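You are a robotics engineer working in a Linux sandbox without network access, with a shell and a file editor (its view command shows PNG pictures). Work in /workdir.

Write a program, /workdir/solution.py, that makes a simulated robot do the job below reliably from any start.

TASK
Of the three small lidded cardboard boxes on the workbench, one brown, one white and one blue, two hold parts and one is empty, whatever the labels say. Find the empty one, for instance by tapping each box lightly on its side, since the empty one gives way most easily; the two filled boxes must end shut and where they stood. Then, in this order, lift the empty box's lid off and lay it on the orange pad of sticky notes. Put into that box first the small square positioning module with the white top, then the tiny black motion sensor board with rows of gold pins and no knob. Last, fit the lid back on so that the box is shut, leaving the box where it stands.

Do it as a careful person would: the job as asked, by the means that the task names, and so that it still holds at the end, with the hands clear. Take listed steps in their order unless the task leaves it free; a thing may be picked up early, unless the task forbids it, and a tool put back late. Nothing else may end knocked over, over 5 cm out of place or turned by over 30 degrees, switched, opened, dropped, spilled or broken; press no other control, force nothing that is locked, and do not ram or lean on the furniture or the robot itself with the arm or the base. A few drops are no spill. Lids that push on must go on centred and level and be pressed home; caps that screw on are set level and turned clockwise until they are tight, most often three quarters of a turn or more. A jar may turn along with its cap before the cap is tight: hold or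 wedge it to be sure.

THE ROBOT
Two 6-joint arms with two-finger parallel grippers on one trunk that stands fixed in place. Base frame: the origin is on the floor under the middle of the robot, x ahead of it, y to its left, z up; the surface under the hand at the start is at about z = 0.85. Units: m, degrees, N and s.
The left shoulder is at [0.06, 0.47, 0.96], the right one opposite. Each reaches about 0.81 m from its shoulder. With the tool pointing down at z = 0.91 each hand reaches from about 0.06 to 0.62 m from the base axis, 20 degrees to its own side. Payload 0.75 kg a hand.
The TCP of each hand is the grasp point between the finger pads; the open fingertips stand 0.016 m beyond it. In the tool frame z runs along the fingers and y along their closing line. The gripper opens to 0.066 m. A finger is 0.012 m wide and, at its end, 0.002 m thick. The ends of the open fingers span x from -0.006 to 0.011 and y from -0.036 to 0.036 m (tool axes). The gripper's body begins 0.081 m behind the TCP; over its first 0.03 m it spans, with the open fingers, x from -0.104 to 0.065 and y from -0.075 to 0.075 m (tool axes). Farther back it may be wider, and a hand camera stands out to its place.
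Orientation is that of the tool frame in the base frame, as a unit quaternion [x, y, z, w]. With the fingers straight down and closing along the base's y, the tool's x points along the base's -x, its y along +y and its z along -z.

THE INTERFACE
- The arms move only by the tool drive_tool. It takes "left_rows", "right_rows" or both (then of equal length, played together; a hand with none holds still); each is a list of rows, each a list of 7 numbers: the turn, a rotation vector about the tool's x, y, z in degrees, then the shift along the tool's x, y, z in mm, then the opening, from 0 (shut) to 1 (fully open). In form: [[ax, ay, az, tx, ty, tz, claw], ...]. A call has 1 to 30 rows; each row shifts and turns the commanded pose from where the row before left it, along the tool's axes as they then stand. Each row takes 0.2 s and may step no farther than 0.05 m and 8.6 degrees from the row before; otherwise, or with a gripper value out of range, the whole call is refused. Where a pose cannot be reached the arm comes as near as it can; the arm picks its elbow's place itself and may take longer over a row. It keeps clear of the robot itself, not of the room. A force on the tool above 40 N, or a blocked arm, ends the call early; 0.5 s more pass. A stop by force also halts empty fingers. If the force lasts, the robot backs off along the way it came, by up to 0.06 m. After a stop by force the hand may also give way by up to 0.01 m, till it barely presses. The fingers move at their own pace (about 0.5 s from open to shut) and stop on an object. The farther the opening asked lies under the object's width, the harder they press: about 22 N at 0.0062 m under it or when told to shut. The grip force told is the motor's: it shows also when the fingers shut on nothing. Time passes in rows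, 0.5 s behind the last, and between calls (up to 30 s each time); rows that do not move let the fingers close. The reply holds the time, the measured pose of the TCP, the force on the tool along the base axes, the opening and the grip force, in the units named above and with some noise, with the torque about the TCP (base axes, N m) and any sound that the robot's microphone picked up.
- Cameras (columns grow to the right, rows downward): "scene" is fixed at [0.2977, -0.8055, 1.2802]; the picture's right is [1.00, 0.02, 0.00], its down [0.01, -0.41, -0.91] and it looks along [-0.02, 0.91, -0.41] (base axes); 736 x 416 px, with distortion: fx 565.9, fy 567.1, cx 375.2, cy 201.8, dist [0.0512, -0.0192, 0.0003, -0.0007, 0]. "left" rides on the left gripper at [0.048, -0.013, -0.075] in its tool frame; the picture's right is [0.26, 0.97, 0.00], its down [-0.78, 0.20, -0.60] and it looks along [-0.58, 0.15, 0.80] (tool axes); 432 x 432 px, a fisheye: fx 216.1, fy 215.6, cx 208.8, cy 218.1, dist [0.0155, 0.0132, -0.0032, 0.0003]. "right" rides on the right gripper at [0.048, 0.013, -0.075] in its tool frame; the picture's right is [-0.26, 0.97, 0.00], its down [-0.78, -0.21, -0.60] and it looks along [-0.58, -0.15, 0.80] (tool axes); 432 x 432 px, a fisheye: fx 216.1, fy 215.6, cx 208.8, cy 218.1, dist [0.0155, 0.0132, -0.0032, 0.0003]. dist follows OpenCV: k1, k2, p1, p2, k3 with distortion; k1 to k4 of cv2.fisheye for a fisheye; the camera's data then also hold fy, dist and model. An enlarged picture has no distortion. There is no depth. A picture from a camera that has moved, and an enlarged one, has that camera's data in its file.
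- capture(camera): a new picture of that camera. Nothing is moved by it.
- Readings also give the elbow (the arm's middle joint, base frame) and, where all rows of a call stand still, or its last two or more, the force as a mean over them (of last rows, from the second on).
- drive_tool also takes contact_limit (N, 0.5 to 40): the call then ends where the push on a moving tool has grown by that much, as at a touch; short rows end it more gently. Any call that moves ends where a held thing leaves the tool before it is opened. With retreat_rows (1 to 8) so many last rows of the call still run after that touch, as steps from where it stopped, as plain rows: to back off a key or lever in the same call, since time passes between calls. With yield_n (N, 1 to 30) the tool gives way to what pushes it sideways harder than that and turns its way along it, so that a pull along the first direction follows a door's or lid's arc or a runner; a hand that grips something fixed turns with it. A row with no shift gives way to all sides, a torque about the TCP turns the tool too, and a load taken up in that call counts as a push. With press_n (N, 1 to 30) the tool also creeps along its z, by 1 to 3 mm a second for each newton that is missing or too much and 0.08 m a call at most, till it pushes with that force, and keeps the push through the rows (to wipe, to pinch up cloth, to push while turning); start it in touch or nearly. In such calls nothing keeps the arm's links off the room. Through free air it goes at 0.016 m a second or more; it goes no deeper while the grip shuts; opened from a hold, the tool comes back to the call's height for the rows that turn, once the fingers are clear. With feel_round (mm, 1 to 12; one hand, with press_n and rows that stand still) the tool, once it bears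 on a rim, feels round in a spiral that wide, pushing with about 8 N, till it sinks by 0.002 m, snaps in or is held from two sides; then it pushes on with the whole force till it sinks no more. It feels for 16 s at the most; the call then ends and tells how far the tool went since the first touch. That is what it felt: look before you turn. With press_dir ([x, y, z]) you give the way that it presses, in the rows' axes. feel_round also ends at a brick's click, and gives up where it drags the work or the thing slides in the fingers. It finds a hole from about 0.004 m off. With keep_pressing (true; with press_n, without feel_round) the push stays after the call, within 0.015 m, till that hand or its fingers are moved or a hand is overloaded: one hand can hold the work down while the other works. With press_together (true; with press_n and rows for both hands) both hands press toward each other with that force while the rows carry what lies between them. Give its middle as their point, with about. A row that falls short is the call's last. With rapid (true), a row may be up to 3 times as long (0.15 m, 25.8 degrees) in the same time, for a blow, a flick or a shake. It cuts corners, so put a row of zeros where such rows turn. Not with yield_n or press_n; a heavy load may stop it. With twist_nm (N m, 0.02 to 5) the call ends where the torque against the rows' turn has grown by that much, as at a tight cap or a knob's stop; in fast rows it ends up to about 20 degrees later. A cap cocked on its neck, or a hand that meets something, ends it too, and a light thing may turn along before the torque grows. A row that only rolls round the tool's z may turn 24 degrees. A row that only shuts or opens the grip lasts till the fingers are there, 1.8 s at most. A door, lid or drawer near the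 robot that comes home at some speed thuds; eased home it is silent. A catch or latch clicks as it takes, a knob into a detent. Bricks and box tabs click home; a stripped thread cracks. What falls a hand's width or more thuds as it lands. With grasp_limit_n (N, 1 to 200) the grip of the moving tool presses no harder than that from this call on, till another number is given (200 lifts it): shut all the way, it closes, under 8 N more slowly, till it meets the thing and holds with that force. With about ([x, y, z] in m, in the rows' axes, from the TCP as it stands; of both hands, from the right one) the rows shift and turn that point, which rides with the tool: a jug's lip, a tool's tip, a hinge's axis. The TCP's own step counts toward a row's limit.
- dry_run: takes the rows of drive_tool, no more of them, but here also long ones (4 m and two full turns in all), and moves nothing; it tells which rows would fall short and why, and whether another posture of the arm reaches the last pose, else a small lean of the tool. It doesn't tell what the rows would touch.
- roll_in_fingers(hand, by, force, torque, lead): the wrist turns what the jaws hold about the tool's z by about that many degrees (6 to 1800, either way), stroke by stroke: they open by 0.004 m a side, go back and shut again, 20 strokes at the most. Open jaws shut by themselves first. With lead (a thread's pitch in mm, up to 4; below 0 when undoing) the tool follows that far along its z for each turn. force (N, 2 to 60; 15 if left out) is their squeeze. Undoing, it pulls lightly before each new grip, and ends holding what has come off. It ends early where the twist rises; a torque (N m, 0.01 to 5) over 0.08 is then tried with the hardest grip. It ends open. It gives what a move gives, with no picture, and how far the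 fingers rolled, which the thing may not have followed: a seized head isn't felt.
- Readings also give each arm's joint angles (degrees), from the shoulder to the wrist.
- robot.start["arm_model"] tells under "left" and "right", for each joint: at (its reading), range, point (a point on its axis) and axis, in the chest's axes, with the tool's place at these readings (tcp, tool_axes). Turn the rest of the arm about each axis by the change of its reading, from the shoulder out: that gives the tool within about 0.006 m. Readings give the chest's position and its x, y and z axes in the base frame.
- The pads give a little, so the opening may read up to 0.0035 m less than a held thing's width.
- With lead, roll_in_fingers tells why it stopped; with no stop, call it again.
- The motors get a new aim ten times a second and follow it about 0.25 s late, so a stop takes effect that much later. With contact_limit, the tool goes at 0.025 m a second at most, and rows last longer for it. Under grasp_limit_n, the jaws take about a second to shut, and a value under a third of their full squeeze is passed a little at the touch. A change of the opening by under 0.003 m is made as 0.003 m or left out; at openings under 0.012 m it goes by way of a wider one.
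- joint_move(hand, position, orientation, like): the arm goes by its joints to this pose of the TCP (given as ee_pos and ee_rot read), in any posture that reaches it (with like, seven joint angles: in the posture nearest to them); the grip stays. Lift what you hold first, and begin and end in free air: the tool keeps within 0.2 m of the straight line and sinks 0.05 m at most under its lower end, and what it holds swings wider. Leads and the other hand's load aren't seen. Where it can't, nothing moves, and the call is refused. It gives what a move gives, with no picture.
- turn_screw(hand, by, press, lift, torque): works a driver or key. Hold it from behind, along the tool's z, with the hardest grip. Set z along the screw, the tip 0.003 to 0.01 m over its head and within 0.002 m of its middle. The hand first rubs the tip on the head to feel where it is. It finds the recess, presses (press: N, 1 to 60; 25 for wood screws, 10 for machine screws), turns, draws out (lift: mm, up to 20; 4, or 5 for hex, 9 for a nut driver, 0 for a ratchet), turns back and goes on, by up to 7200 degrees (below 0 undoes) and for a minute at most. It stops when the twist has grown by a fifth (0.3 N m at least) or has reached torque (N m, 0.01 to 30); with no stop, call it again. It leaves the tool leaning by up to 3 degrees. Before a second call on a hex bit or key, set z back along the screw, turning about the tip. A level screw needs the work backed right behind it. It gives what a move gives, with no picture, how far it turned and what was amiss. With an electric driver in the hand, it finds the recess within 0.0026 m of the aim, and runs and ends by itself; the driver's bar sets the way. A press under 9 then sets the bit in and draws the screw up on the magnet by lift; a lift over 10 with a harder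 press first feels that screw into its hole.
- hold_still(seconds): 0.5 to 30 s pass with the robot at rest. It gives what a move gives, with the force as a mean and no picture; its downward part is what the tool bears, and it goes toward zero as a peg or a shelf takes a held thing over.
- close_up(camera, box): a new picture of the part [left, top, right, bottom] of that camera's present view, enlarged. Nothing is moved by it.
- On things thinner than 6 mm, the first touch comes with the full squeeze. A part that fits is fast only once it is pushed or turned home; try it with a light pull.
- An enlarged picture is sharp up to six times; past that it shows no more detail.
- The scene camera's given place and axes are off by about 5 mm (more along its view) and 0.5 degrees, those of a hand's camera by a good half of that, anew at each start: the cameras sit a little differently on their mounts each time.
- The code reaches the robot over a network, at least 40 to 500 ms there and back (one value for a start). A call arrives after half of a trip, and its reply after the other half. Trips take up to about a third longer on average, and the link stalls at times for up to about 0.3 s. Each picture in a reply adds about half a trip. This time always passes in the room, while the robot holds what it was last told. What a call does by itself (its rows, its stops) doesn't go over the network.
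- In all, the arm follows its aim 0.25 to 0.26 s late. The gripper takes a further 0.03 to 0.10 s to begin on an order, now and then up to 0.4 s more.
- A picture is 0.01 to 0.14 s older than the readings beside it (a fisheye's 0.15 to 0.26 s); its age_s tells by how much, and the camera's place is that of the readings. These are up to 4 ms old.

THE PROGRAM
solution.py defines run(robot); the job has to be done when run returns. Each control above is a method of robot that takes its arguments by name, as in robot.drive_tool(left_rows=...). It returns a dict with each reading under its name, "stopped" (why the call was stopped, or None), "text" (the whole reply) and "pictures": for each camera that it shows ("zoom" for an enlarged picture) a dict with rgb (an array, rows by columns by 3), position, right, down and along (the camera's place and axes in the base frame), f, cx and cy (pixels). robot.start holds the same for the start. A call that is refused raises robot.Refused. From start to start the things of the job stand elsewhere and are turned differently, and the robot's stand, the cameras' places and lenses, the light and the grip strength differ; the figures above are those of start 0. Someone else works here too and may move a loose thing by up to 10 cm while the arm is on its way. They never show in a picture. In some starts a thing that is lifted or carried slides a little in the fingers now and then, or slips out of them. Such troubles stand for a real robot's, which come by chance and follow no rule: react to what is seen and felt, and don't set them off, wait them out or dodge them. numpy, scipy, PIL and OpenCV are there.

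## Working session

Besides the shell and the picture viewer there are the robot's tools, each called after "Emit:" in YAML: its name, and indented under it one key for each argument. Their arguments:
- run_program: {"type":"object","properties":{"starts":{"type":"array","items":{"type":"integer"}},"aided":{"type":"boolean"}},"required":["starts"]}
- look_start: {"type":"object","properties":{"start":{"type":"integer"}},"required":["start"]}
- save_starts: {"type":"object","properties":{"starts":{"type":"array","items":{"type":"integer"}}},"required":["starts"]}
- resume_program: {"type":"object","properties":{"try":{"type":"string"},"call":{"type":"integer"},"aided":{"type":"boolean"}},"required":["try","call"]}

Start 0 reads:
clock: 0.0
left_ee_pos: [0.276, 0.0894, 1.0572]
left_ee_rot: [0.0, 1.0, 0.006, -0.003]
left_ft_force: [-0.2, 0.4, 0.0]
left_torque: [-0.06, -0.05, -0.01]
left_grip_width: 0.066
left_grip_force: 0.1
left_joint angles: [60.4, 16.3, 0.0, 68.8, 0.0, 95.8, 60.3]
left_elbow: [0.13, 0.347, 1.231]
right_ee_pos: [0.3017, -0.1857, 1.111]
right_ee_rot: [-0.001, 1.0, -0.004, -0.004]
right_ft_force: [0.7, 0.5, 0.5]
right_torque: [-0.01, 0.01, 0.0]
right_grip_width: 0.066
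right_grip_force: 0.1
right_joint angles: [49.6, 4.0, 0.0, 75.3, 0.1, 101.3, 49.5]
right_elbow: [0.1121, -0.4089, 1.255]
chest position: [-0.0, -0.0, 0.9597]
chest axes: [[1.0, 0.0, 0.0], [0.0, 1.0, 0.0], [0.0, 0.0, 1.0]]
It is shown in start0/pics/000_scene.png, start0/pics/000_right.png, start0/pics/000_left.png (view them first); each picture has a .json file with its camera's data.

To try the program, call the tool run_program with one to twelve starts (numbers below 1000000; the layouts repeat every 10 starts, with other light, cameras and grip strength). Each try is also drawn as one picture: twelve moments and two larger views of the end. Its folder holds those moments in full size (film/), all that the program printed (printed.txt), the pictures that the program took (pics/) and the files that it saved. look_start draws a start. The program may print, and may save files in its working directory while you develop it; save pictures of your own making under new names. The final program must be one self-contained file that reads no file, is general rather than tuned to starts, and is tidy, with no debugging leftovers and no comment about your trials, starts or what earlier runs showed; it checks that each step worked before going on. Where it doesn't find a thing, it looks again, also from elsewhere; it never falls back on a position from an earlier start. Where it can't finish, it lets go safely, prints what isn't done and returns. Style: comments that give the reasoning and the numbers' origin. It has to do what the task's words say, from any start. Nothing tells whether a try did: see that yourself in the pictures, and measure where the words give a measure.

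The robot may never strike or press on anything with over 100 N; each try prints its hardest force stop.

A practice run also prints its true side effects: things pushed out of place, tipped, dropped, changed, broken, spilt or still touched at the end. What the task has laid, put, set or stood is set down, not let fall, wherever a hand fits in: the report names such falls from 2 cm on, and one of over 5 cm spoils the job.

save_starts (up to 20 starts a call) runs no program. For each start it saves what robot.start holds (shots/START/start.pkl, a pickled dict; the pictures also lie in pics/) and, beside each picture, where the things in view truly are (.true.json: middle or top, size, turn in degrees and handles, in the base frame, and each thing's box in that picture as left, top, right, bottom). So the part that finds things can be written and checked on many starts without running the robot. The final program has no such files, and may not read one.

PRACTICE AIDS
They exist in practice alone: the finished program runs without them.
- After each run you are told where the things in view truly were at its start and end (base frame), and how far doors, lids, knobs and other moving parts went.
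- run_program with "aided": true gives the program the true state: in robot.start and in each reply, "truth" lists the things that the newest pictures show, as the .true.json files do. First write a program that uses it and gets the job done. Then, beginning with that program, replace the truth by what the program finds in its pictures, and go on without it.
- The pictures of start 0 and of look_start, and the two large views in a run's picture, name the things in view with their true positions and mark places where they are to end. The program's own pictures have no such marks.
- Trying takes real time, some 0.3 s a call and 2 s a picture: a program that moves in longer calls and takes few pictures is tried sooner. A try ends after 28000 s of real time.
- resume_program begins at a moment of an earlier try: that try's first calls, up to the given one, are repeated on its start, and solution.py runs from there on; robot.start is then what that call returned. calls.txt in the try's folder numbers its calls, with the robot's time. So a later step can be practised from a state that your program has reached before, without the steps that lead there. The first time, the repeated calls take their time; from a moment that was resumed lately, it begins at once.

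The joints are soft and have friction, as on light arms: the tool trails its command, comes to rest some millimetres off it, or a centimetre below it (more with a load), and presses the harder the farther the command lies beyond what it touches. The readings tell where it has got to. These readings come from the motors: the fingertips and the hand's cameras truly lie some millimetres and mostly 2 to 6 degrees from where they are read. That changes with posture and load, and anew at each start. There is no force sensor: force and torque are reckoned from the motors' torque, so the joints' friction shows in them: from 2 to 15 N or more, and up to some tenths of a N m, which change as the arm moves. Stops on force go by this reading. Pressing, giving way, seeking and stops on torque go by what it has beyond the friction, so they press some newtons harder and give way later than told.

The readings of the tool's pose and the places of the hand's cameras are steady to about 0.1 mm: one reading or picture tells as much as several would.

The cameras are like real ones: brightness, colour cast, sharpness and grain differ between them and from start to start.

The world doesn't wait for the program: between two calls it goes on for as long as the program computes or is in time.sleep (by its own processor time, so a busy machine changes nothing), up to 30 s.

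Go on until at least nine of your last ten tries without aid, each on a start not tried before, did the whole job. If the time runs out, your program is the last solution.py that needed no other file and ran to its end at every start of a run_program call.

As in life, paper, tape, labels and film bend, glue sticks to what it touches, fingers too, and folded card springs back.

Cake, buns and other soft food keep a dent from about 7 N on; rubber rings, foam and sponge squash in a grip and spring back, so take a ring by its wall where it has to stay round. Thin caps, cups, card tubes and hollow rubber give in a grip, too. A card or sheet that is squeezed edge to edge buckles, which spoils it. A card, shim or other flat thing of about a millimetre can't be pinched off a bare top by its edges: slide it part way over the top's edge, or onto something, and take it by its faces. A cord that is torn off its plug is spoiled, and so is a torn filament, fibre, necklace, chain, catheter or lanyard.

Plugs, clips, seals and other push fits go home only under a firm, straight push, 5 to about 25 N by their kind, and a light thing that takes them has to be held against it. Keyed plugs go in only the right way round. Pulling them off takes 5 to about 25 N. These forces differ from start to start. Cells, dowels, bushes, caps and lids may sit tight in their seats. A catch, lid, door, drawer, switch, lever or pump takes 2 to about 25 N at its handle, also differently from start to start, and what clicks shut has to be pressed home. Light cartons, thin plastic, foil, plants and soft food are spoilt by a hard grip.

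```bash
cd /workdir; ls -laR . | head -50; cat start0/pics/*.json; nproc; free -g; python3 -c "import cv2, numpy, scipy; print(cv2.__version__, numpy.__version__, scipy.__version__)"; pip list 2>/dev/null
```

```text
.:
total 16
drwxr-xr-x  4 agent agent 4096 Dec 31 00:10 .
drwxr-xr-x 22 root  root  4096 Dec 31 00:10 ..
drwxr-xr-x  2 agent agent 4096 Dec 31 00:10 pics
drwxr-xr-x  3 agent agent 4096 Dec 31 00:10 start0

./pics:
total 8
drwxr-xr-x 2 agent agent 4096 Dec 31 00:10 .
drwxr-xr-x 4 agent agent 4096 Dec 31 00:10 ..

./start0:
total 12
drwxr-xr-x 3 agent agent 4096 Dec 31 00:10 .
drwxr-xr-x 4 agent agent 4096 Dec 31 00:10 ..
drwxr-xr-x 2 agent agent 4096 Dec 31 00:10 pics

./start0/pics:
total 852
drwxr-xr-x 2 agent agent   4096 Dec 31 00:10 .
drwxr-xr-x 3 agent agent   4096 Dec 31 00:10 ..
-rw-r--r-- 1 agent agent    273 Jan  1  1970 000_left.json
-rw-r--r-- 1 agent agent 267596 Jan  1  1970 000_left.png
-rw-r--r-- 1 agent agent    273 Jan  1  1970 000_right.json
-rw-r--r-- 1 agent agent 221345 Jan  1  1970 000_right.png
-rw-r--r-- 1 agent agent    273 Jan  1  1970 000_scene.json
-rw-r--r-- 1 agent agent 352790 Jan  1  1970 000_scene.png
{"position": [0.2275, 0.0753, 1.132], "right": [-0.2561, 0.9665, 0.0149], "down": [0.7802, 0.1977, 0.5935], "along": [0.5707, 0.1635, -0.8047], "f": 216.1, "cx": 208.8, "cy": 218.1, "fy": 215.6, "dist": [0.0155, 0.0132, -0.0032, 0.0003], "model": "fisheye", "age_s": 0.203}{"position": [0.254, -0.173, 1.1865], "right": [0.2538, 0.9672, -0.0075], "down": [0.7807, -0.2003, 0.5918], "along": [0.571, -0.1561, -0.806], "f": 216.1, "cx": 208.8, "cy": 218.1, "fy": 215.6, "dist": [0.0155, 0.0132, -0.0032, 0.0003], "model": "fisheye", "age_s": 0.216}{"position": [0.2977, -0.8055, 1.2802], "right": [0.9998, 0.0219, 0.0], "down": [0.0089,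 -0.4083, -0.9128], "along": [-0.02, 0.9126, -0.4084], "f": 565.9, "cx": 375.2, "cy": 201.8, "fy": 567.1, "dist": [0.0512, -0.0192, 0.0003, -0.0007, 0], "model": "radial", "age_s": 0.1}2
               total        used        free      shared  buff/cache   available
Mem:               3           0           3           0           0           3
Swap:              0           0           0
4.12.0 2.3.5 1.16.1
```

View /workdir/start0/pics/000_scene.png

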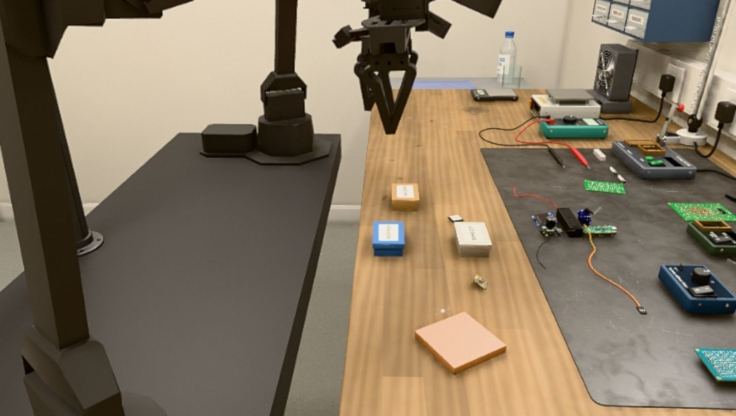

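View /workdir/start0/pics/000_right.png

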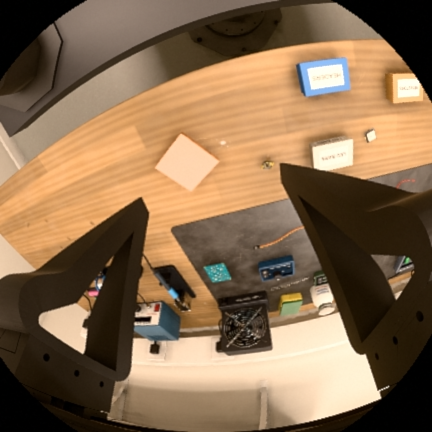

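View /workdir/start0/pics/000_left.png

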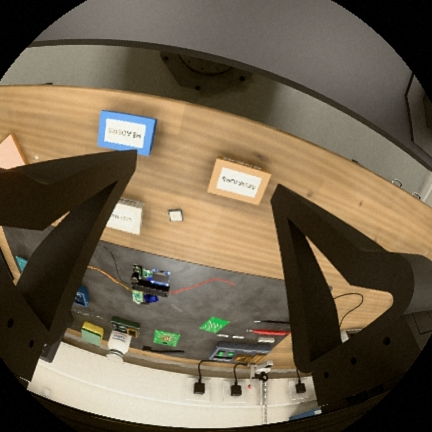

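Emit:
save_starts:
  starts: [0,1,2,3,4,5,6,7,8,9,10,11,12,13,14,15,16,17,18,19]

```text
shots/0: start.pkl, 
shots/1: start.pkl, 
shots/2: start.pkl, pics/000_scene.true.json, pics/000_right.true.json, pics/000_left.true.json
shots/3: start.pkl, pics/000_scene.true.json, pics/000_right.true.json, pics/000_left.true.json
shots/4: start.pkl, 
shots/5: start.pkl, 
shots/6: start.pkl, 
shots/7: start.pkl, pics/000_scene.true.json, pics/000_right.true.json, pics/000_left.true.json
shots/8: start.pkl, pics/000_scene.true.json, pics/000_right.true.json, pics/000_left.true.json
shots/9: start.pkl, pics/000_scene.true.json, pics/000_right.true.json, pics/000_left.true.json
shots/10: start.pkl, pics/000_scene.true.json, pics/000_right.true.json, pics/000_left.true.json
shots/11: start.pkl, pics/000_scene.true.json, pics/000_right.true.json, pics/000_left.true.json
shots/12: start.pkl, 
shots/13: start.pkl, 
shots/14: start.pkl, 
shots/15: start.pkl, 
shots/16: start.pkl, pics/000_scene.true.json, pics/000_right.true.json, pics/000_left.true.json
shots/17: start.pkl, pics/000_scene.true.json, pics/000_right.true.json, pics/000_left.true.json
shots/18: start.pkl, pics/000_scene.true.json, pics/000_right.true.json, pics/000_left.true.json
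shots/19: start.pkl, pics/000_scene.true.json, pics/000_right.true.json, pics/000_left.true.json
```

Emit:
look_start:
  start: 1

```text
clock: 0.0
left_ee_pos: [0.3315, 0.1262, 1.0577]
left_ee_rot: [0.001, 1.0, 0.005, -0.004]
left_ft_force: [-0.4, -0.3, 0.0]
left_torque: [0.04, 0.02, -0.03]
left_grip_width: 0.0659
left_grip_force: 0.0
left_joint angles: [51.7, 16.4, 0.0, 68.6, 0.0, 95.8, 51.6]
left_elbow: [0.1481, 0.3588, 1.2312]
right_ee_pos: [0.3139, -0.1631, 1.0791]
right_ee_rot: [0.0, 1.0, -0.005, -0.004]
right_ft_force: [0.3, -0.1, 1.2]
right_torque: [-0.06, 0.01, -0.01]
right_grip_width: 0.0659
right_grip_force: 0.1
right_joint angles: [50.4, 8.4, 0.0, 75.7, 0.0, 96.6, 50.3]
right_elbow: [0.125, -0.391, 1.2481]
chest position: [-0.0002, 0.0001, 0.9599]
chest axes: [[1.0, -0.0002, 0.0], [0.0002, 1.0, 0.0], [0.0, 0.0, 1.0]]
pictures: runs/002_start1/pics/000_scene.png, runs/002_start1/pics/000_right.png, runs/002_start1/pics/000_left.png
```

```bash
cd /workdir; find shots -type f | sort | head -60; cat shots/2/pics/000_scene.true.json; echo; cat shots/2/pics/000_left.true.json; python3 -c "
import pickle
d=pickle.load(open('shots/0/start.pkl','rb'))
for k,v in d.items():
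    if k=='pictures':
        for c,p in v.items(): print(c,{a:(b.shape if a=='rgb' else b) for a,b in p.items()})
    else: print(k,repr(v))
"
```

```text
shots/0/pics/000_left.json
shots/0/pics/000_left.png
shots/0/pics/000_right.json
shots/0/pics/000_right.png
shots/0/pics/000_scene.json
shots/0/pics/000_scene.png
shots/0/start.pkl
shots/1/pics/000_left.json
shots/1/pics/000_left.png
shots/1/pics/000_right.json
shots/1/pics/000_right.png
shots/1/pics/000_scene.json
shots/1/pics/000_scene.png
shots/1/start.pkl
shots/10/pics/000_left.json
shots/10/pics/000_left.png
shots/10/pics/000_left.true.json
shots/10/pics/000_right.json
shots/10/pics/000_right.png
shots/10/pics/000_right.true.json
shots/10/pics/000_scene.json
shots/10/pics/000_scene.png
shots/10/pics/000_scene.true.json
shots/10/start.pkl
shots/11/pics/000_left.json
shots/11/pics/000_left.png
shots/11/pics/000_left.true.json
shots/11/pics/000_right.json
shots/11/pics/000_right.png
shots/11/pics/000_right.true.json
shots/11/pics/000_scene.json
shots/11/pics/000_scene.png
shots/11/pics/000_scene.true.json
shots/11/start.pkl
shots/12/pics/000_left.json
shots/12/pics/000_left.png
shots/12/pics/000_right.json
shots/12/pics/000_right.png
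shots/12/pics/000_scene.json
shots/12/pics/000_scene.png
shots/12/start.pkl
shots/13/pics/000_left.json
shots/13/pics/000_left.png
shots/13/pics/000_right.json
shots/13/pics/000_right.png
shots/13/pics/000_scene.json
shots/13/pics/000_scene.png
shots/13/start.pkl
shots/14/pics/000_left.json
shots/14/pics/000_left.png
shots/14/pics/000_right.json
shots/14/pics/000_right.png
shots/14/pics/000_scene.json
shots/14/pics/000_scene.png
shots/14/start.pkl
shots/15/pics/000_left.json
shots/15/pics/000_left.png
shots/15/pics/000_right.json
shots/15/pics/000_right.png
shots/15/pics/000_scene.json
{"time_s": 0.0, "things": [{"name": "box lid", "centre": [0.38, -0.039, 0.869], "size": [0.074, 0.048, 0.008], "yaw": -90.0, "tilt": 0, "foot_top_z": [0.865, 0.873], "box": [437, 247, 492, 282]}, {"name": "sticky notes", "centre": [0.312, -0.309, 0.855], "size": [0.076, 0.076, 0.01], "yaw": 141.0, "tilt": 0, "foot_top_z": [0.85, 0.86], "box": [266, 308, 328, 355]}, {"name": "positioning module", "centre": [0.434, -0.06, 0.853], "size": [0.022, 0.023, 0.006], "yaw": 85.0, "tilt": 0, "foot_top_z": [0.85, 0.856], "box": [474, 286, 496, 298]}, {"name": "parts box", "centre": [0.38, -0.039, 0.861], "size": [0.07, 0.044, 0.022], "yaw": -90.0, "tilt": 0, "foot_top_z": [0.85, 0.872], "box": [438, 264, 488, 288]}, {"name": "motion sensor board", "centre": [0.426, -0.271, 0.856], "size": [0.018, 0.023, 0.013], "yaw": 142.0, "tilt": 1, "foot_top_z": [0.85, 0.863], "box": [371, 351, 391, 366]}, {"name": "box lid", "centre": [0.28, 0.121, 0.869], "size": [0.074, 0.048, 0.008], "yaw": -90.0, "tilt": 0, "foot_top_z": [0.865, 0.873], "box": [449, 199, 494, 223]}, {"name": "box lid", "centre": [0.25, -0.039, 0.869], "size": [0.074, 0.048, 0.008], "yaw": -90.0, "tilt": 0, "foot_top_z": [0.865, 0.873], "box":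 [378, 220, 428, 249]}, {"name": "parts box", "centre": [0.28, 0.121, 0.861], "size": [0.07, 0.044, 0.022], "yaw": -90.0, "tilt": 0, "foot_top_z": [0.85, 0.872], "box": [450, 212, 492, 230]}, {"name": "parts box", "centre": [0.25, -0.039, 0.861], "size": [0.07, 0.044, 0.022], "yaw": -90.0, "tilt": 0, "foot_top_z": [0.85, 0.872], "box": [379, 235, 425, 256]}, {"name": "soldering iron", "centre": [0.629, -0.425, 0.891], "size": [0.194, 0.016, 0.016], "yaw": 0.0, "tilt": 1, "foot_top_z": [0.881, 0.9]}, {"name": "header board", "centre": [0.63, -0.295, 0.858], "size": [0.05, 0.07, 0.012], "yaw": -90.0, "tilt": 0, "foot_top_z": [0.852, 0.864]}, {"name": "encoder knob", "centre": [0.509, 0.019, 0.875], "handles": [[0.509, 0.019, 0.876]], "moves": "turns", "axis": [0.0, 0.0, -1.0], "pivot": [0.509, 0.019, 0.852], "now": 0.0, "shut_open": [0.0, 360.0], "box": [555, 272, 568, 287]}, {"name": "black lead", "centre": [0.499, -0.033, 0.864], "corners": [[0.544, 0.011, 0.867], [0.544, 0.011, 0.867], [0.474, -0.074, 0.853], [0.477, -0.088, 0.853]], "top_z": 0.876, "box": [499, 290, 582, 314]}, {"name": "rotary encoder", "centre": [0.513, 0.019, 0.859], "size": [0.019, 0.034, 0.015], "yaw": -87.0, "tilt": 0, "foot_top_z": [0.852, 0.867], "box": [547, 283, 575, 298]}, {"name": "display module", "centre": [0.513, 0.066, 0.854], "size": [0.035, 0.033, 0.011], "yaw": -88.0, "tilt": 13, "foot_top_z": [0.845, 0.863], "box": [567, 270, 592, 286]}, {"name": "servo plug", "centre": [0.573, -0.186, 0.853], "size": [0.008, 0.003, 0.014], "yaw": 0.0, "tilt": 90, "foot_top_z": [0.852, 0.855], "box": [519, 384, 532, 396]}]}
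{"time_s": 0.0, "things": [{"name": "box lid", "centre": [0.38, -0.039, 0.869], "size": [0.074, 0.048, 0.008], "yaw": -90.0, "tilt": 0, "foot_top_z": [0.865, 0.873], "box": [90, 151, 149, 201]}, {"name": "sticky notes", "centre": [0.312, -0.309, 0.855], "size": [0.076, 0.076, 0.01], "yaw": 141.0, "tilt": 0, "foot_top_z": [0.85, 0.86], "box": [-39, 55, 23, 151]}, {"name": "positioning module", "centre": [0.434, -0.06, 0.853], "size": [0.022, 0.023, 0.006], "yaw": 85.0, "tilt": 0, "foot_top_z": [0.85, 0.856]}, {"name": "parts box", "centre": [0.38, -0.039, 0.861], "size": [0.07, 0.044, 0.022], "yaw": -90.0, "tilt": 0, "foot_top_z": [0.85, 0.872], "box": [98, 150, 149, 168]}, {"name": "motion sensor board", "centre": [0.426, -0.271, 0.856], "size": [0.018, 0.023, 0.013], "yaw": 142.0, "tilt": 1, "foot_top_z": [0.85, 0.863], "box": [-4, 167, 11, 182]}, {"name": "box lid", "centre": [0.28, 0.121, 0.869], "size": [0.074, 0.048, 0.008], "yaw": -90.0, "tilt": 0, "foot_top_z": [0.865, 0.873], "box": [223, 107, 295, 164]}, {"name": "box lid", "centre": [0.25, -0.039, 0.869], "size": [0.074, 0.048, 0.008], "yaw": -90.0, "tilt": 0, "foot_top_z": [0.865, 0.873], "box": [94, 44, 173, 111]}, {"name": "parts box", "centre": [0.28, 0.121, 0.861], "size": [0.07, 0.044, 0.022], "yaw": -90.0, "tilt": 0, "foot_top_z": [0.85, 0.872]}, {"name": "parts box", "centre": [0.25, -0.039, 0.861], "size": [0.07, 0.044, 0.022], "yaw": -90.0, "tilt": 0, "foot_top_z": [0.85, 0.872]}, {"name": "soldering iron", "centre": [0.629, -0.425, 0.891], "size": [0.194, 0.016, 0.016], "yaw": 0.0, "tilt": 1, "foot_top_z": [0.881, 0.9], "box": [-26, 254, -17, 272]}, {"name": "header board", "centre": [0.63, -0.295, 0.858], "size": [0.05, 0.07, 0.012], "yaw": -90.0, "tilt": 0, "foot_top_z": [0.852, 0.864], "box": [6,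 247, 26, 269]}, {"name": "encoder knob", "centre": [0.509, 0.019, 0.875], "handles": [[0.509, 0.019, 0.876]], "moves": "turns", "axis": [0.0, 0.0, -1.0], "pivot": [0.509, 0.019, 0.852], "now": 0.0, "shut_open": [0.0, 360.0], "box": [141, 251, 152, 263]}, {"name": "black lead", "centre": [0.499, -0.033, 0.864], "corners": [[0.544, 0.011, 0.867], [0.544, 0.011, 0.867], [0.474, -0.074, 0.853], [0.477, -0.088, 0.853]], "top_z": 0.876, "box": [106, 222, 142, 268]}, {"name": "rotary encoder", "centre": [0.513, 0.019, 0.859], "size": [0.019, 0.034, 0.015], "yaw": -87.0, "tilt": 0, "foot_top_z": [0.852, 0.867], "box": [144, 243, 156, 260]}, {"name": "display module", "centre": [0.513, 0.066, 0.854], "size": [0.035, 0.033, 0.011], "yaw": -88.0, "tilt": 13, "foot_top_z": [0.845, 0.863], "box": [164, 247, 188, 267]}, {"name": "servo plug", "centre": [0.573, -0.186, 0.853], "size": [0.008, 0.003, 0.014], "yaw": 0.0, "tilt": 90, "foot_top_z": [0.852, 0.855]}]}stopped None
text 'clock: 0.0\nleft_ee_pos: [0.276, 0.0894, 1.0572]\nleft_ee_rot: [0.0, 1.0, 0.006, -0.003]\nleft_ft_force: [-0.2, 0.4, 0.0]\nleft_torque: [-0.06, -0.05, -0.01]\nleft_grip_width: 0.066\nleft_grip_force: 0.1\nleft_joint angles: [60.4, 16.3, 0.0, 68.8, 0.0, 95.8, 60.3]\nleft_elbow: [0.13, 0.347, 1.231]\nright_ee_pos: [0.3017, -0.1857, 1.111]\nright_ee_rot: [-0.001, 1.0, -0.004, -0.004]\nright_ft_force: [0.7, 0.5, 0.5]\nright_torque: [-0.01, 0.01, 0.0]\nright_grip_width: 0.066\nright_grip_force: 0.1\nright_joint angles: [49.6, 4.0, 0.0, 75.3, 0.1, 101.3, 49.5]\nright_elbow: [0.1121, -0.4089, 1.255]\nchest position: [-0.0, -0.0, 0.9597]\nchest axes: [[1.0, 0.0, 0.0], [0.0, 1.0, 0.0], [0.0, 0.0, 1.0]]'
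clock 0.0
left_ee_pos [0.276, 0.0894, 1.0572]
left_ee_rot [0.0, 1.0, 0.006, -0.003]
left_ft_force [-0.2, 0.4, 0.0]
left_torque [-0.06, -0.05, -0.01]
left_grip_width 0.066
left_grip_force 0.1
left_joint angles [60.4, 16.3, 0.0, 68.8, 0.0, 95.8, 60.3]
left_elbow [0.13, 0.347, 1.231]
right_ee_pos [0.3017, -0.1857, 1.111]
right_ee_rot [-0.001, 1.0, -0.004, -0.004]
right_ft_force [0.7, 0.5, 0.5]
right_torque [-0.01, 0.01, 0.0]
right_grip_width 0.066
right_grip_force 0.1
right_joint angles [49.6, 4.0, 0.0, 75.3, 0.1, 101.3, 49.5]
right_elbow [0.1121, -0.4089, 1.255]
chest position [-0.0, -0.0, 0.9597]
chest axes [[1.0, 0.0, 0.0], [0.0, 1.0, 0.0], [0.0, 0.0, 1.0]]
scene {'position': array([ 0.2977, -0.8055,  1.2802]), 'right': array([0.9998, 0.0219, 0.    ]), 'down': array([ 0.0089, -0.4083, -0.9128]), 'along': array([-0.02  ,  0.9126, -0.4084]), 'f': 565.9, 'cx': 375.2, 'cy': 201.8, 'fy': 567.1, 'dist': array([ 0.0512, -0.0192,  0.0003, -0.0007,  0.    ]), 'model': 'radial', 'age_s': 0.1, 'rgb': (416, 736, 3)}
right {'position': array([ 0.254 , -0.173 ,  1.1865]), 'right': array([ 0.2538,  0.9672, -0.0075]), 'down': array([ 0.7807, -0.2003,  0.5918]), 'along': array([ 0.571 , -0.1561, -0.806 ]), 'f': 216.1, 'cx': 208.8, 'cy': 218.1, 'fy': 215.6, 'dist': array([ 0.0155,  0.0132, -0.0032,  0.0003]), 'model': 'fisheye', 'age_s': 0.216, 'rgb': (432, 432, 3)}
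left {'position': array([0.2275, 0.0753, 1.132 ]), 'right': array([-0.2561,  0.9665,  0.0149]), 'down': array([0.7802, 0.1977, 0.5935]), 'along': array([ 0.5707,  0.1635, -0.8047]), 'f': 216.1, 'cx': 208.8, 'cy': 218.1, 'fy': 215.6, 'dist': array([ 0.0155,  0.0132, -0.0032,  0.0003]), 'model': 'fisheye', 'age_s': 0.203, 'rgb': (432, 432, 3)}
arm_model {'left': {'at': [60.41, 16.31, 0.01, 68.77, 0.05, 95.77, 60.34], 'range': [[-175.0, 175.0], [-104.0, 70.0], [0.0, 0.0], [2.0, 178.0], [-175.0, 175.0], [-105.0, 126.0], [-175.0, 175.0]], 'point': [[0.06, 0.47, -0.048], [0.06, 0.47, 0.0], [0.06, 0.47, 0.0], [0.1298, 0.347, 0.2712], [0.2282, 0.1738, 0.2884], [0.2774, 0.0871, 0.2969], [0.2765, 0.0884, 0.1922]], 'axis': [[0.0, 0.0, -1.0], [0.8696, 0.4937, 0.0], [0.0, 0.0, 0.0], [0.8696, 0.4937, 0.0], [-0.4919, 0.8664, -0.0857], [0.8697, 0.4937, -0.0008], [0.008, -0.0125, 0.9999]], 'slides': [False, False, False, False, False, False, False], 'tcp': [0.2759, 0.0896, 0.0972], 'tool_axes': [[-1.0, 0.0005, 0.0072], [0.0005, 0.9999, 0.0125], [-0.0072, 0.0125, -0.9999]]}, 'right': {'at': [49.61, 3.96, 0.0, 75.31, 0.12, 101.31, 49.51], 'range': [[-175.0, 175.0], [-104.0, 70.0], [0.0, 0.0], [2.0, 178.0], [-175.0, 175.0], [-105.0, 126.0], [-175.0, 175.0]], 'point': [[0.06, -0.47, -0.0481], [0.06, -0.47, 0.0], [0.06, -0.47, 0.0], [0.1119, -0.409, 0.2952], [0.2392, -0.2593, 0.3324], [0.3029, -0.1845, 0.3511], [0.3021, -0.1852, 0.2463]], 'axis': [[0.0, 0.0, 1.0], [-0.7616, 0.648, 0.0], [0.0, 0.0, 0.0], [-0.7616, 0.648, 0.0], [0.6366, 0.7483, 0.1863], [-0.7619, 0.6477, 0.002], [-0.0081, -0.0063, -0.9999]], 'slides': [False, False, False, False, False, False, False], 'tcp': [0.3014, -0.1858, 0.1513], 'tool_axes': [[-1.0, -0.0013, 0.0073], [-0.0014, 1.0, -0.0063], [-0.0073, -0.0063, -1.0]]}}
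```

View /workdir/runs/002_start1/pics/000_scene.png

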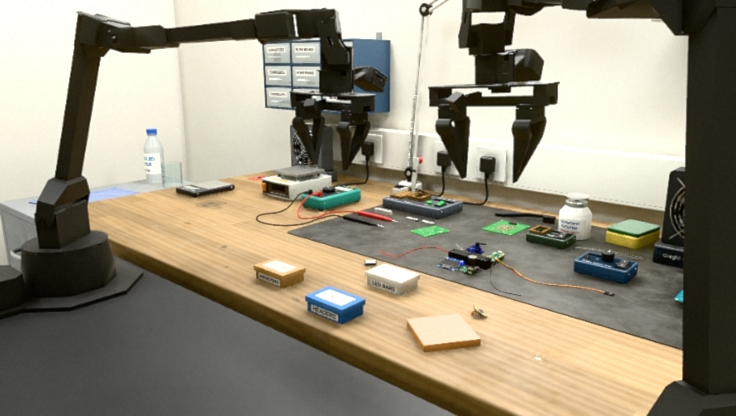

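```bash
cd /workdir; mkdir -p dev; cat > dev/mont.py <<'E'
import cv2, numpy as np, sys
def mont(ims, cols, path, scale=1.0):
    h=max(i.shape[0] for i in ims); w=max(i.shape[1] for i in ims)
    rows=(len(ims)+cols-1)//cols
    M=np.zeros((rows*h,cols*w,3),np.uint8)
    for k,i in enumerate(ims):
        if i.ndim==2: i=cv2.cvtColor(i,cv2.COLOR_GRAY2BGR)
        M[(k//cols)*h:(k//cols)*h+i.shape[0],(k%cols)*w:(k%cols)*w+i.shape[1]]=i
    if scale!=1: M=cv2.resize(M,None,fx=scale,fy=scale,interpolation=cv2.INTER_AREA if scale<1 else cv2.INTER_CUBIC)
    cv2.imwrite(path,M)
if __name__=='__main__':
    mont([cv2.imread(p) for p in sys.argv[4:]],int(sys.argv[2]),sys.argv[1],float(sys.argv[3]))
E
python3 dev/mont.py dev/m1.png 3 0.8 $(for i in 0 1 2 3 4 5 6 7 8 9 10 11; do echo shots/$i/pics/000_scene.png; done)
python3 dev/mont.py dev/m2.png 4 1 $(for i in 2 3 4 5 6 7; do echo shots/$i/pics/000_left.png shots/$i/pics/000_right.png; done)
python3 - <<'E'
import json,pickle,os
for s in range(20):
    d=pickle.load(open(f'shots/{s}/start.pkl','rb'))
    print(s,d['left_ee_pos'],d['right_ee_pos'],d['pictures']['scene']['position'],d['pictures']['scene']['f'],d['pictures']['left']['f'],d['arm_model']['left']['point'][1], d['chest position'])
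    p=f'shots/{s}/pics/000_scene.true.json'
    if os.path.exists(p):
        for t in json.load(open(p))['things']:
            if t['name'] in('box lid','sticky notes','positioning module','motion sensor board'): print('    ',t['name'],t['centre'],t['size'],t['yaw'],t['tilt'],t['foot_top_z'])
E
```

```text
0 [0.276, 0.0894, 1.0572] [0.3017, -0.1857, 1.111] [ 0.2977 -0.8055  1.2802] 565.9 216.1 [0.06, 0.47, 0.0] [-0.0, -0.0, 0.9597]
1 [0.3315, 0.1262, 1.0577] [0.3139, -0.1631, 1.0791] [-0.2881 -0.4965  1.2002] 567.0 216.1 [0.06, 0.47, 0.0] [-0.0002, 0.0001, 0.9599]
2 [0.2876, 0.04, 1.0565] [0.4403, -0.3559, 1.0583] [ 0.76   -0.6205  1.297 ] 512.1 216.1 [0.06, 0.47, 0.0] [0.0002, 0.0, 0.96]
     box lid [0.38, -0.039, 0.869] [0.074, 0.048, 0.008] -90.0 0 [0.865, 0.873]
     sticky notes [0.312, -0.309, 0.855] [0.076, 0.076, 0.01] 141.0 0 [0.85, 0.86]
     positioning module [0.434, -0.06, 0.853] [0.022, 0.023, 0.006] 85.0 0 [0.85, 0.856]
     motion sensor board [0.426, -0.271, 0.856] [0.018, 0.023, 0.013] 142.0 1 [0.85, 0.863]
     box lid [0.28, 0.121, 0.869] [0.074, 0.048, 0.008] -90.0 0 [0.865, 0.873]
     box lid [0.25, -0.039, 0.869] [0.074, 0.048, 0.008] -90.0 0 [0.865, 0.873]
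3 [0.2679, 0.1127, 1.0897] [0.2671, -0.1133, 1.0858] [ 0.5372 -0.6052  1.3195] 553.7 216.1 [0.06, 0.47, 0.0] [0.0001, -0.0001, 0.96]
     box lid [0.38, 0.044, 0.869] [0.074, 0.048, 0.008] -90.0 0 [0.865, 0.873]
     sticky notes [0.256, -0.132, 0.855] [0.076, 0.076, 0.01] -22.0 0 [0.85, 0.86]
     positioning module [0.328, 0.102, 0.853] [0.022, 0.023, 0.006] 42.0 0 [0.85, 0.856]
     motion sensor board [0.392, -0.116, 0.856] [0.018, 0.023, 0.013] -65.0 1 [0.85, 0.863]
     box lid [0.25, 0.044, 0.869] [0.074, 0.048, 0.008] -90.0 0 [0.865, 0.873]
     box lid [0.28, 0.204, 0.869] [0.074, 0.048, 0.008] -90.0 0 [0.865, 0.873]
4 [0.3576, 0.2172, 1.0586] [0.2874, -0.0366, 1.057] [-0.366   0.4529  1.14  ] 567.0 216.1 [0.06, 0.47, 0.0] [0.0, 0.0, 0.96]
5 [0.289, 0.0267, 1.0572] [0.3434, -0.2387, 1.0811] [0.6773 0.5007 1.183 ] 567.0 216.1 [0.06, 0.47, 0.0] [0.0001, 0.0001, 0.9601]
6 [0.2654, 0.3241, 1.1704] [0.2893, -0.0226, 1.0565] [0.7172 0.6277 1.2937] 528.9 216.1 [0.06, 0.47, 0.0] [-0.0001, 0.0002, 0.9601]
7 [0.2935, 0.3787, 1.1506] [0.3961, -0.4705, 1.0372] [-0.4692  0.377   1.3916] 567.0 216.1 [0.06, 0.47, 0.0] [0.0, -0.0001, 0.96]
     box lid [0.38, 0.237, 0.869] [0.074, 0.048, 0.008] -90.0 0 [0.865, 0.873]
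     sticky notes [0.238, -0.037, 0.855] [0.076, 0.076, 0.01] -9.0 0 [0.85, 0.86]
     positioning module [0.447, 0.289, 0.853] [0.022, 0.023, 0.006] 129.0 0 [0.85, 0.856]
     motion sensor board [0.431, 0.107, 0.856] [0.018, 0.023, 0.013] -39.0 1 [0.85, 0.863]
     box lid [0.28, 0.397, 0.869] [0.074, 0.048, 0.008] -90.0 0 [0.865, 0.873]
     box lid [0.25, 0.237, 0.869] [0.074, 0.048, 0.008] -90.0 0 [0.865, 0.873]
8 [0.3152, 0.3324, 1.1094] [0.396, -0.4692, 1.0363] [-0.2971  0.562   1.2519] 567.0 216.1 [0.06, 0.47, 0.0] [0.0, -0.0001, 0.9601]
     box lid [0.38, 0.195, 0.869] [0.074, 0.048, 0.008] -90.0 0 [0.865, 0.873]
     sticky notes [0.293, 0.091, 0.855] [0.076, 0.076, 0.01] -40.0 0 [0.85, 0.86]
     positioning module [0.418, 0.274, 0.853] [0.022, 0.023, 0.006] 63.0 0 [0.85, 0.856]
     motion sensor board [0.433, 0.158, 0.856] [0.018, 0.023, 0.013] -56.0 1 [0.85, 0.863]
     box lid [0.28, 0.355, 0.869] [0.074, 0.048, 0.008] -90.0 0 [0.865, 0.873]
     box lid [0.25, 0.195, 0.869] [0.074, 0.048, 0.008] -90.0 0 [0.865, 0.873]
9 [0.3957, 0.4699, 1.0365] [0.3262, -0.4916, 1.1505] [0.7021 0.7922 1.2582] 567.0 216.1 [0.06, 0.47, 0.0] [-0.0, 0.0, 0.96]
     box lid [0.38, -0.19, 0.869] [0.074, 0.048, 0.008] -90.0 0 [0.865, 0.873]
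     sticky notes [0.239, -0.439, 0.855] [0.076, 0.076, 0.01] -57.0 0 [0.85, 0.86]
     positioning module [0.434, -0.073, 0.853] [0.022, 0.023, 0.006] 37.0 0 [0.85, 0.856]
     motion sensor board [0.351, -0.277, 0.856] [0.018, 0.023, 0.013] 148.0 1 [0.85, 0.863]
10 [0.2842, 0.056, 1.0565] [0.3028, -0.1832, 1.0824] [0.371  0.6102 1.2645] 567.0 216.1 [0.06, 0.47, 0.0] [-0.0001, 0.0001, 0.9603]
     box lid [0.43, -0.017, 0.869] [0.074, 0.048, 0.008] -90.0 0 [0.865, 0.873]
     sticky notes [0.384, -0.257, 0.855] [0.076, 0.076, 0.01] 122.0 0 [0.85, 0.86]
     positioning module [0.415, 0.071, 0.853] [0.022, 0.023, 0.006] 20.0 0 [0.85, 0.856]
     motion sensor board [0.426, -0.13, 0.856] [0.018, 0.023, 0.013] 70.0 1 [0.85, 0.863]
     box lid [0.3, -0.017, 0.869] [0.074, 0.048, 0.008] -90.0 0 [0.865, 0.873]
     box lid [0.33, 0.143, 0.869] [0.074, 0.048, 0.008] -90.0 0 [0.865, 0.873]
11 [0.3277, 0.1351, 1.0577] [0.3165, -0.1588, 1.0581] [0.7358 0.4895 1.2675] 523.5 216.1 [0.06, 0.47, 0.0] [0.0001, 0.0001, 0.9601]
     box lid [0.38, 0.039, 0.869] [0.074, 0.048, 0.008] -90.0 0 [0.865, 0.873]
     sticky notes [0.293, -0.118, 0.855] [0.076, 0.076, 0.01] 144.0 0 [0.85, 0.86]
     positioning module [0.432, 0.132, 0.853] [0.022, 0.023, 0.006] -139.0 0 [0.85, 0.856]
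     motion sensor board [0.378, -0.123, 0.856] [0.018, 0.023, 0.013] 39.0 1 [0.85, 0.863]
     box lid [0.28, 0.199, 0.869] [0.074, 0.048, 0.008] -90.0 0 [0.865, 0.873]
     box lid [0.25, 0.039, 0.869] [0.074, 0.048, 0.008] -90.0 0 [0.865, 0.873]
12 [0.2906, -0.0002, 1.0559] [0.3049, -0.3451, 1.1328] [ 0.2974 -0.8589  1.2304] 520.3 216.1 [0.06, 0.47, 0.0] [0.0, 0.0, 0.96]
13 [0.3288, 0.1333, 1.0574] [0.2655, -0.1177, 1.1101] [ 0.4797 -0.6822  1.177 ] 559.0 216.1 [0.06, 0.47, 0.0] [-0.0, -0.0, 0.9602]
14 [0.2999, 0.1884, 1.1314] [0.2793, -0.0776, 1.0577] [-0.3686  0.4438  1.155 ] 567.0 216.1 [0.06, 0.47, 0.0] [-0.0, -0.0, 0.9599]
15 [0.2874, 0.0408, 1.0572] [0.3614, -0.2942, 1.0841] [-0.4057 -0.4756  1.3164] 567.0 216.1 [0.06, 0.47, 0.0] [-0.0, -0.0, 0.9601]
16 [0.3211, 0.2687, 1.1273] [0.3962, -0.4698, 1.0364] [-0.5557  0.223   1.2418] 567.0 216.1 [0.06, 0.47, 0.0] [0.0, 0.0001, 0.9601]
     box lid [0.38, 0.191, 0.869] [0.074, 0.048, 0.008] -90.0 0 [0.865, 0.873]
     sticky notes [0.305, 0.008, 0.855] [0.076, 0.076, 0.01] -172.0 0 [0.85, 0.86]
     positioning module [0.421, 0.283, 0.853] [0.022, 0.023, 0.006] -79.0 0 [0.85, 0.856]
     motion sensor board [0.407, 0.111, 0.856] [0.018, 0.023, 0.013] 137.0 1 [0.85, 0.863]
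     box lid [0.28, 0.351, 0.869] [0.074, 0.048, 0.008] -90.0 0 [0.865, 0.873]
     box lid [0.25, 0.191, 0.869] [0.074, 0.048, 0.008] -90.0 0 [0.865, 0.873]
17 [0.2861, 0.3053, 1.1311] [0.3961, -0.4705, 1.0369] [-0.4782  0.4128  1.3072] 567.0 216.1 [0.06, 0.47, 0.0] [-0.0, 0.0, 0.9599]
     box lid [0.38, 0.237, 0.869] [0.074, 0.048, 0.008] -90.0 0 [0.865, 0.873]
     sticky notes [0.238, -0.037, 0.855] [0.076, 0.076, 0.01] -9.0 0 [0.85, 0.86]
     positioning module [0.447, 0.289, 0.853] [0.022, 0.023, 0.006] 129.0 0 [0.85, 0.856]
     motion sensor board [0.431, 0.107, 0.856] [0.018, 0.023, 0.013] -39.0 1 [0.85, 0.863]
     box lid [0.25, 0.237, 0.869] [0.074, 0.048, 0.008] -90.0 0 [0.865, 0.873]
     box lid [0.28, 0.397, 0.869] [0.074, 0.048, 0.008] -90.0 0 [0.865, 0.873]
18 [0.2939, 0.2977, 1.1777] [0.396, -0.4693, 1.0365] [0.4236 0.7575 1.2314] 504.6 216.1 [0.06, 0.47, 0.0] [0.0001, -0.0001, 0.96]
     box lid [0.38, 0.195, 0.869] [0.074, 0.048, 0.008] -90.0 0 [0.865, 0.873]
     sticky notes [0.293, 0.091, 0.855] [0.076, 0.076, 0.01] -40.0 0 [0.85, 0.86]
     positioning module [0.418, 0.274, 0.853] [0.022, 0.023, 0.006] 63.0 0 [0.85, 0.856]
     motion sensor board [0.433, 0.158, 0.856] [0.018, 0.023, 0.013] -56.0 1 [0.85, 0.863]
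     box lid [0.28, 0.355, 0.869] [0.074, 0.048, 0.008] -90.0 0 [0.865, 0.873]
     box lid [0.25, 0.195, 0.869] [0.074, 0.048, 0.008] -90.0 0 [0.865, 0.873]
19 [0.3956, 0.4697, 1.0365] [0.2843, -0.3065, 1.1534] [-0.6201 -0.1854  1.4138] 567.0 216.1 [0.06, 0.47, 0.0] [0.0, 0.0001, 0.9599]
     box lid [0.38, -0.19, 0.869] [0.074, 0.048, 0.008] -90.0 0 [0.865, 0.873]
     sticky notes [0.239, -0.439, 0.855] [0.076, 0.076, 0.01] -57.0 0 [0.85, 0.86]
     positioning module [0.434, -0.073, 0.853] [0.022, 0.023, 0.006] 37.0 0 [0.85, 0.856]
     motion sensor board [0.351, -0.277, 0.856] [0.018, 0.023, 0.013] 148.0 1 [0.85, 0.863]
     box lid [0.25, -0.19, 0.869] [0.074, 0.048, 0.008] -90.0 0 [0.865, 0.873]
     box lid [0.28, -0.03, 0.869] [0.074, 0.048, 0.008] -90.0 0 [0.865, 0.873]
```

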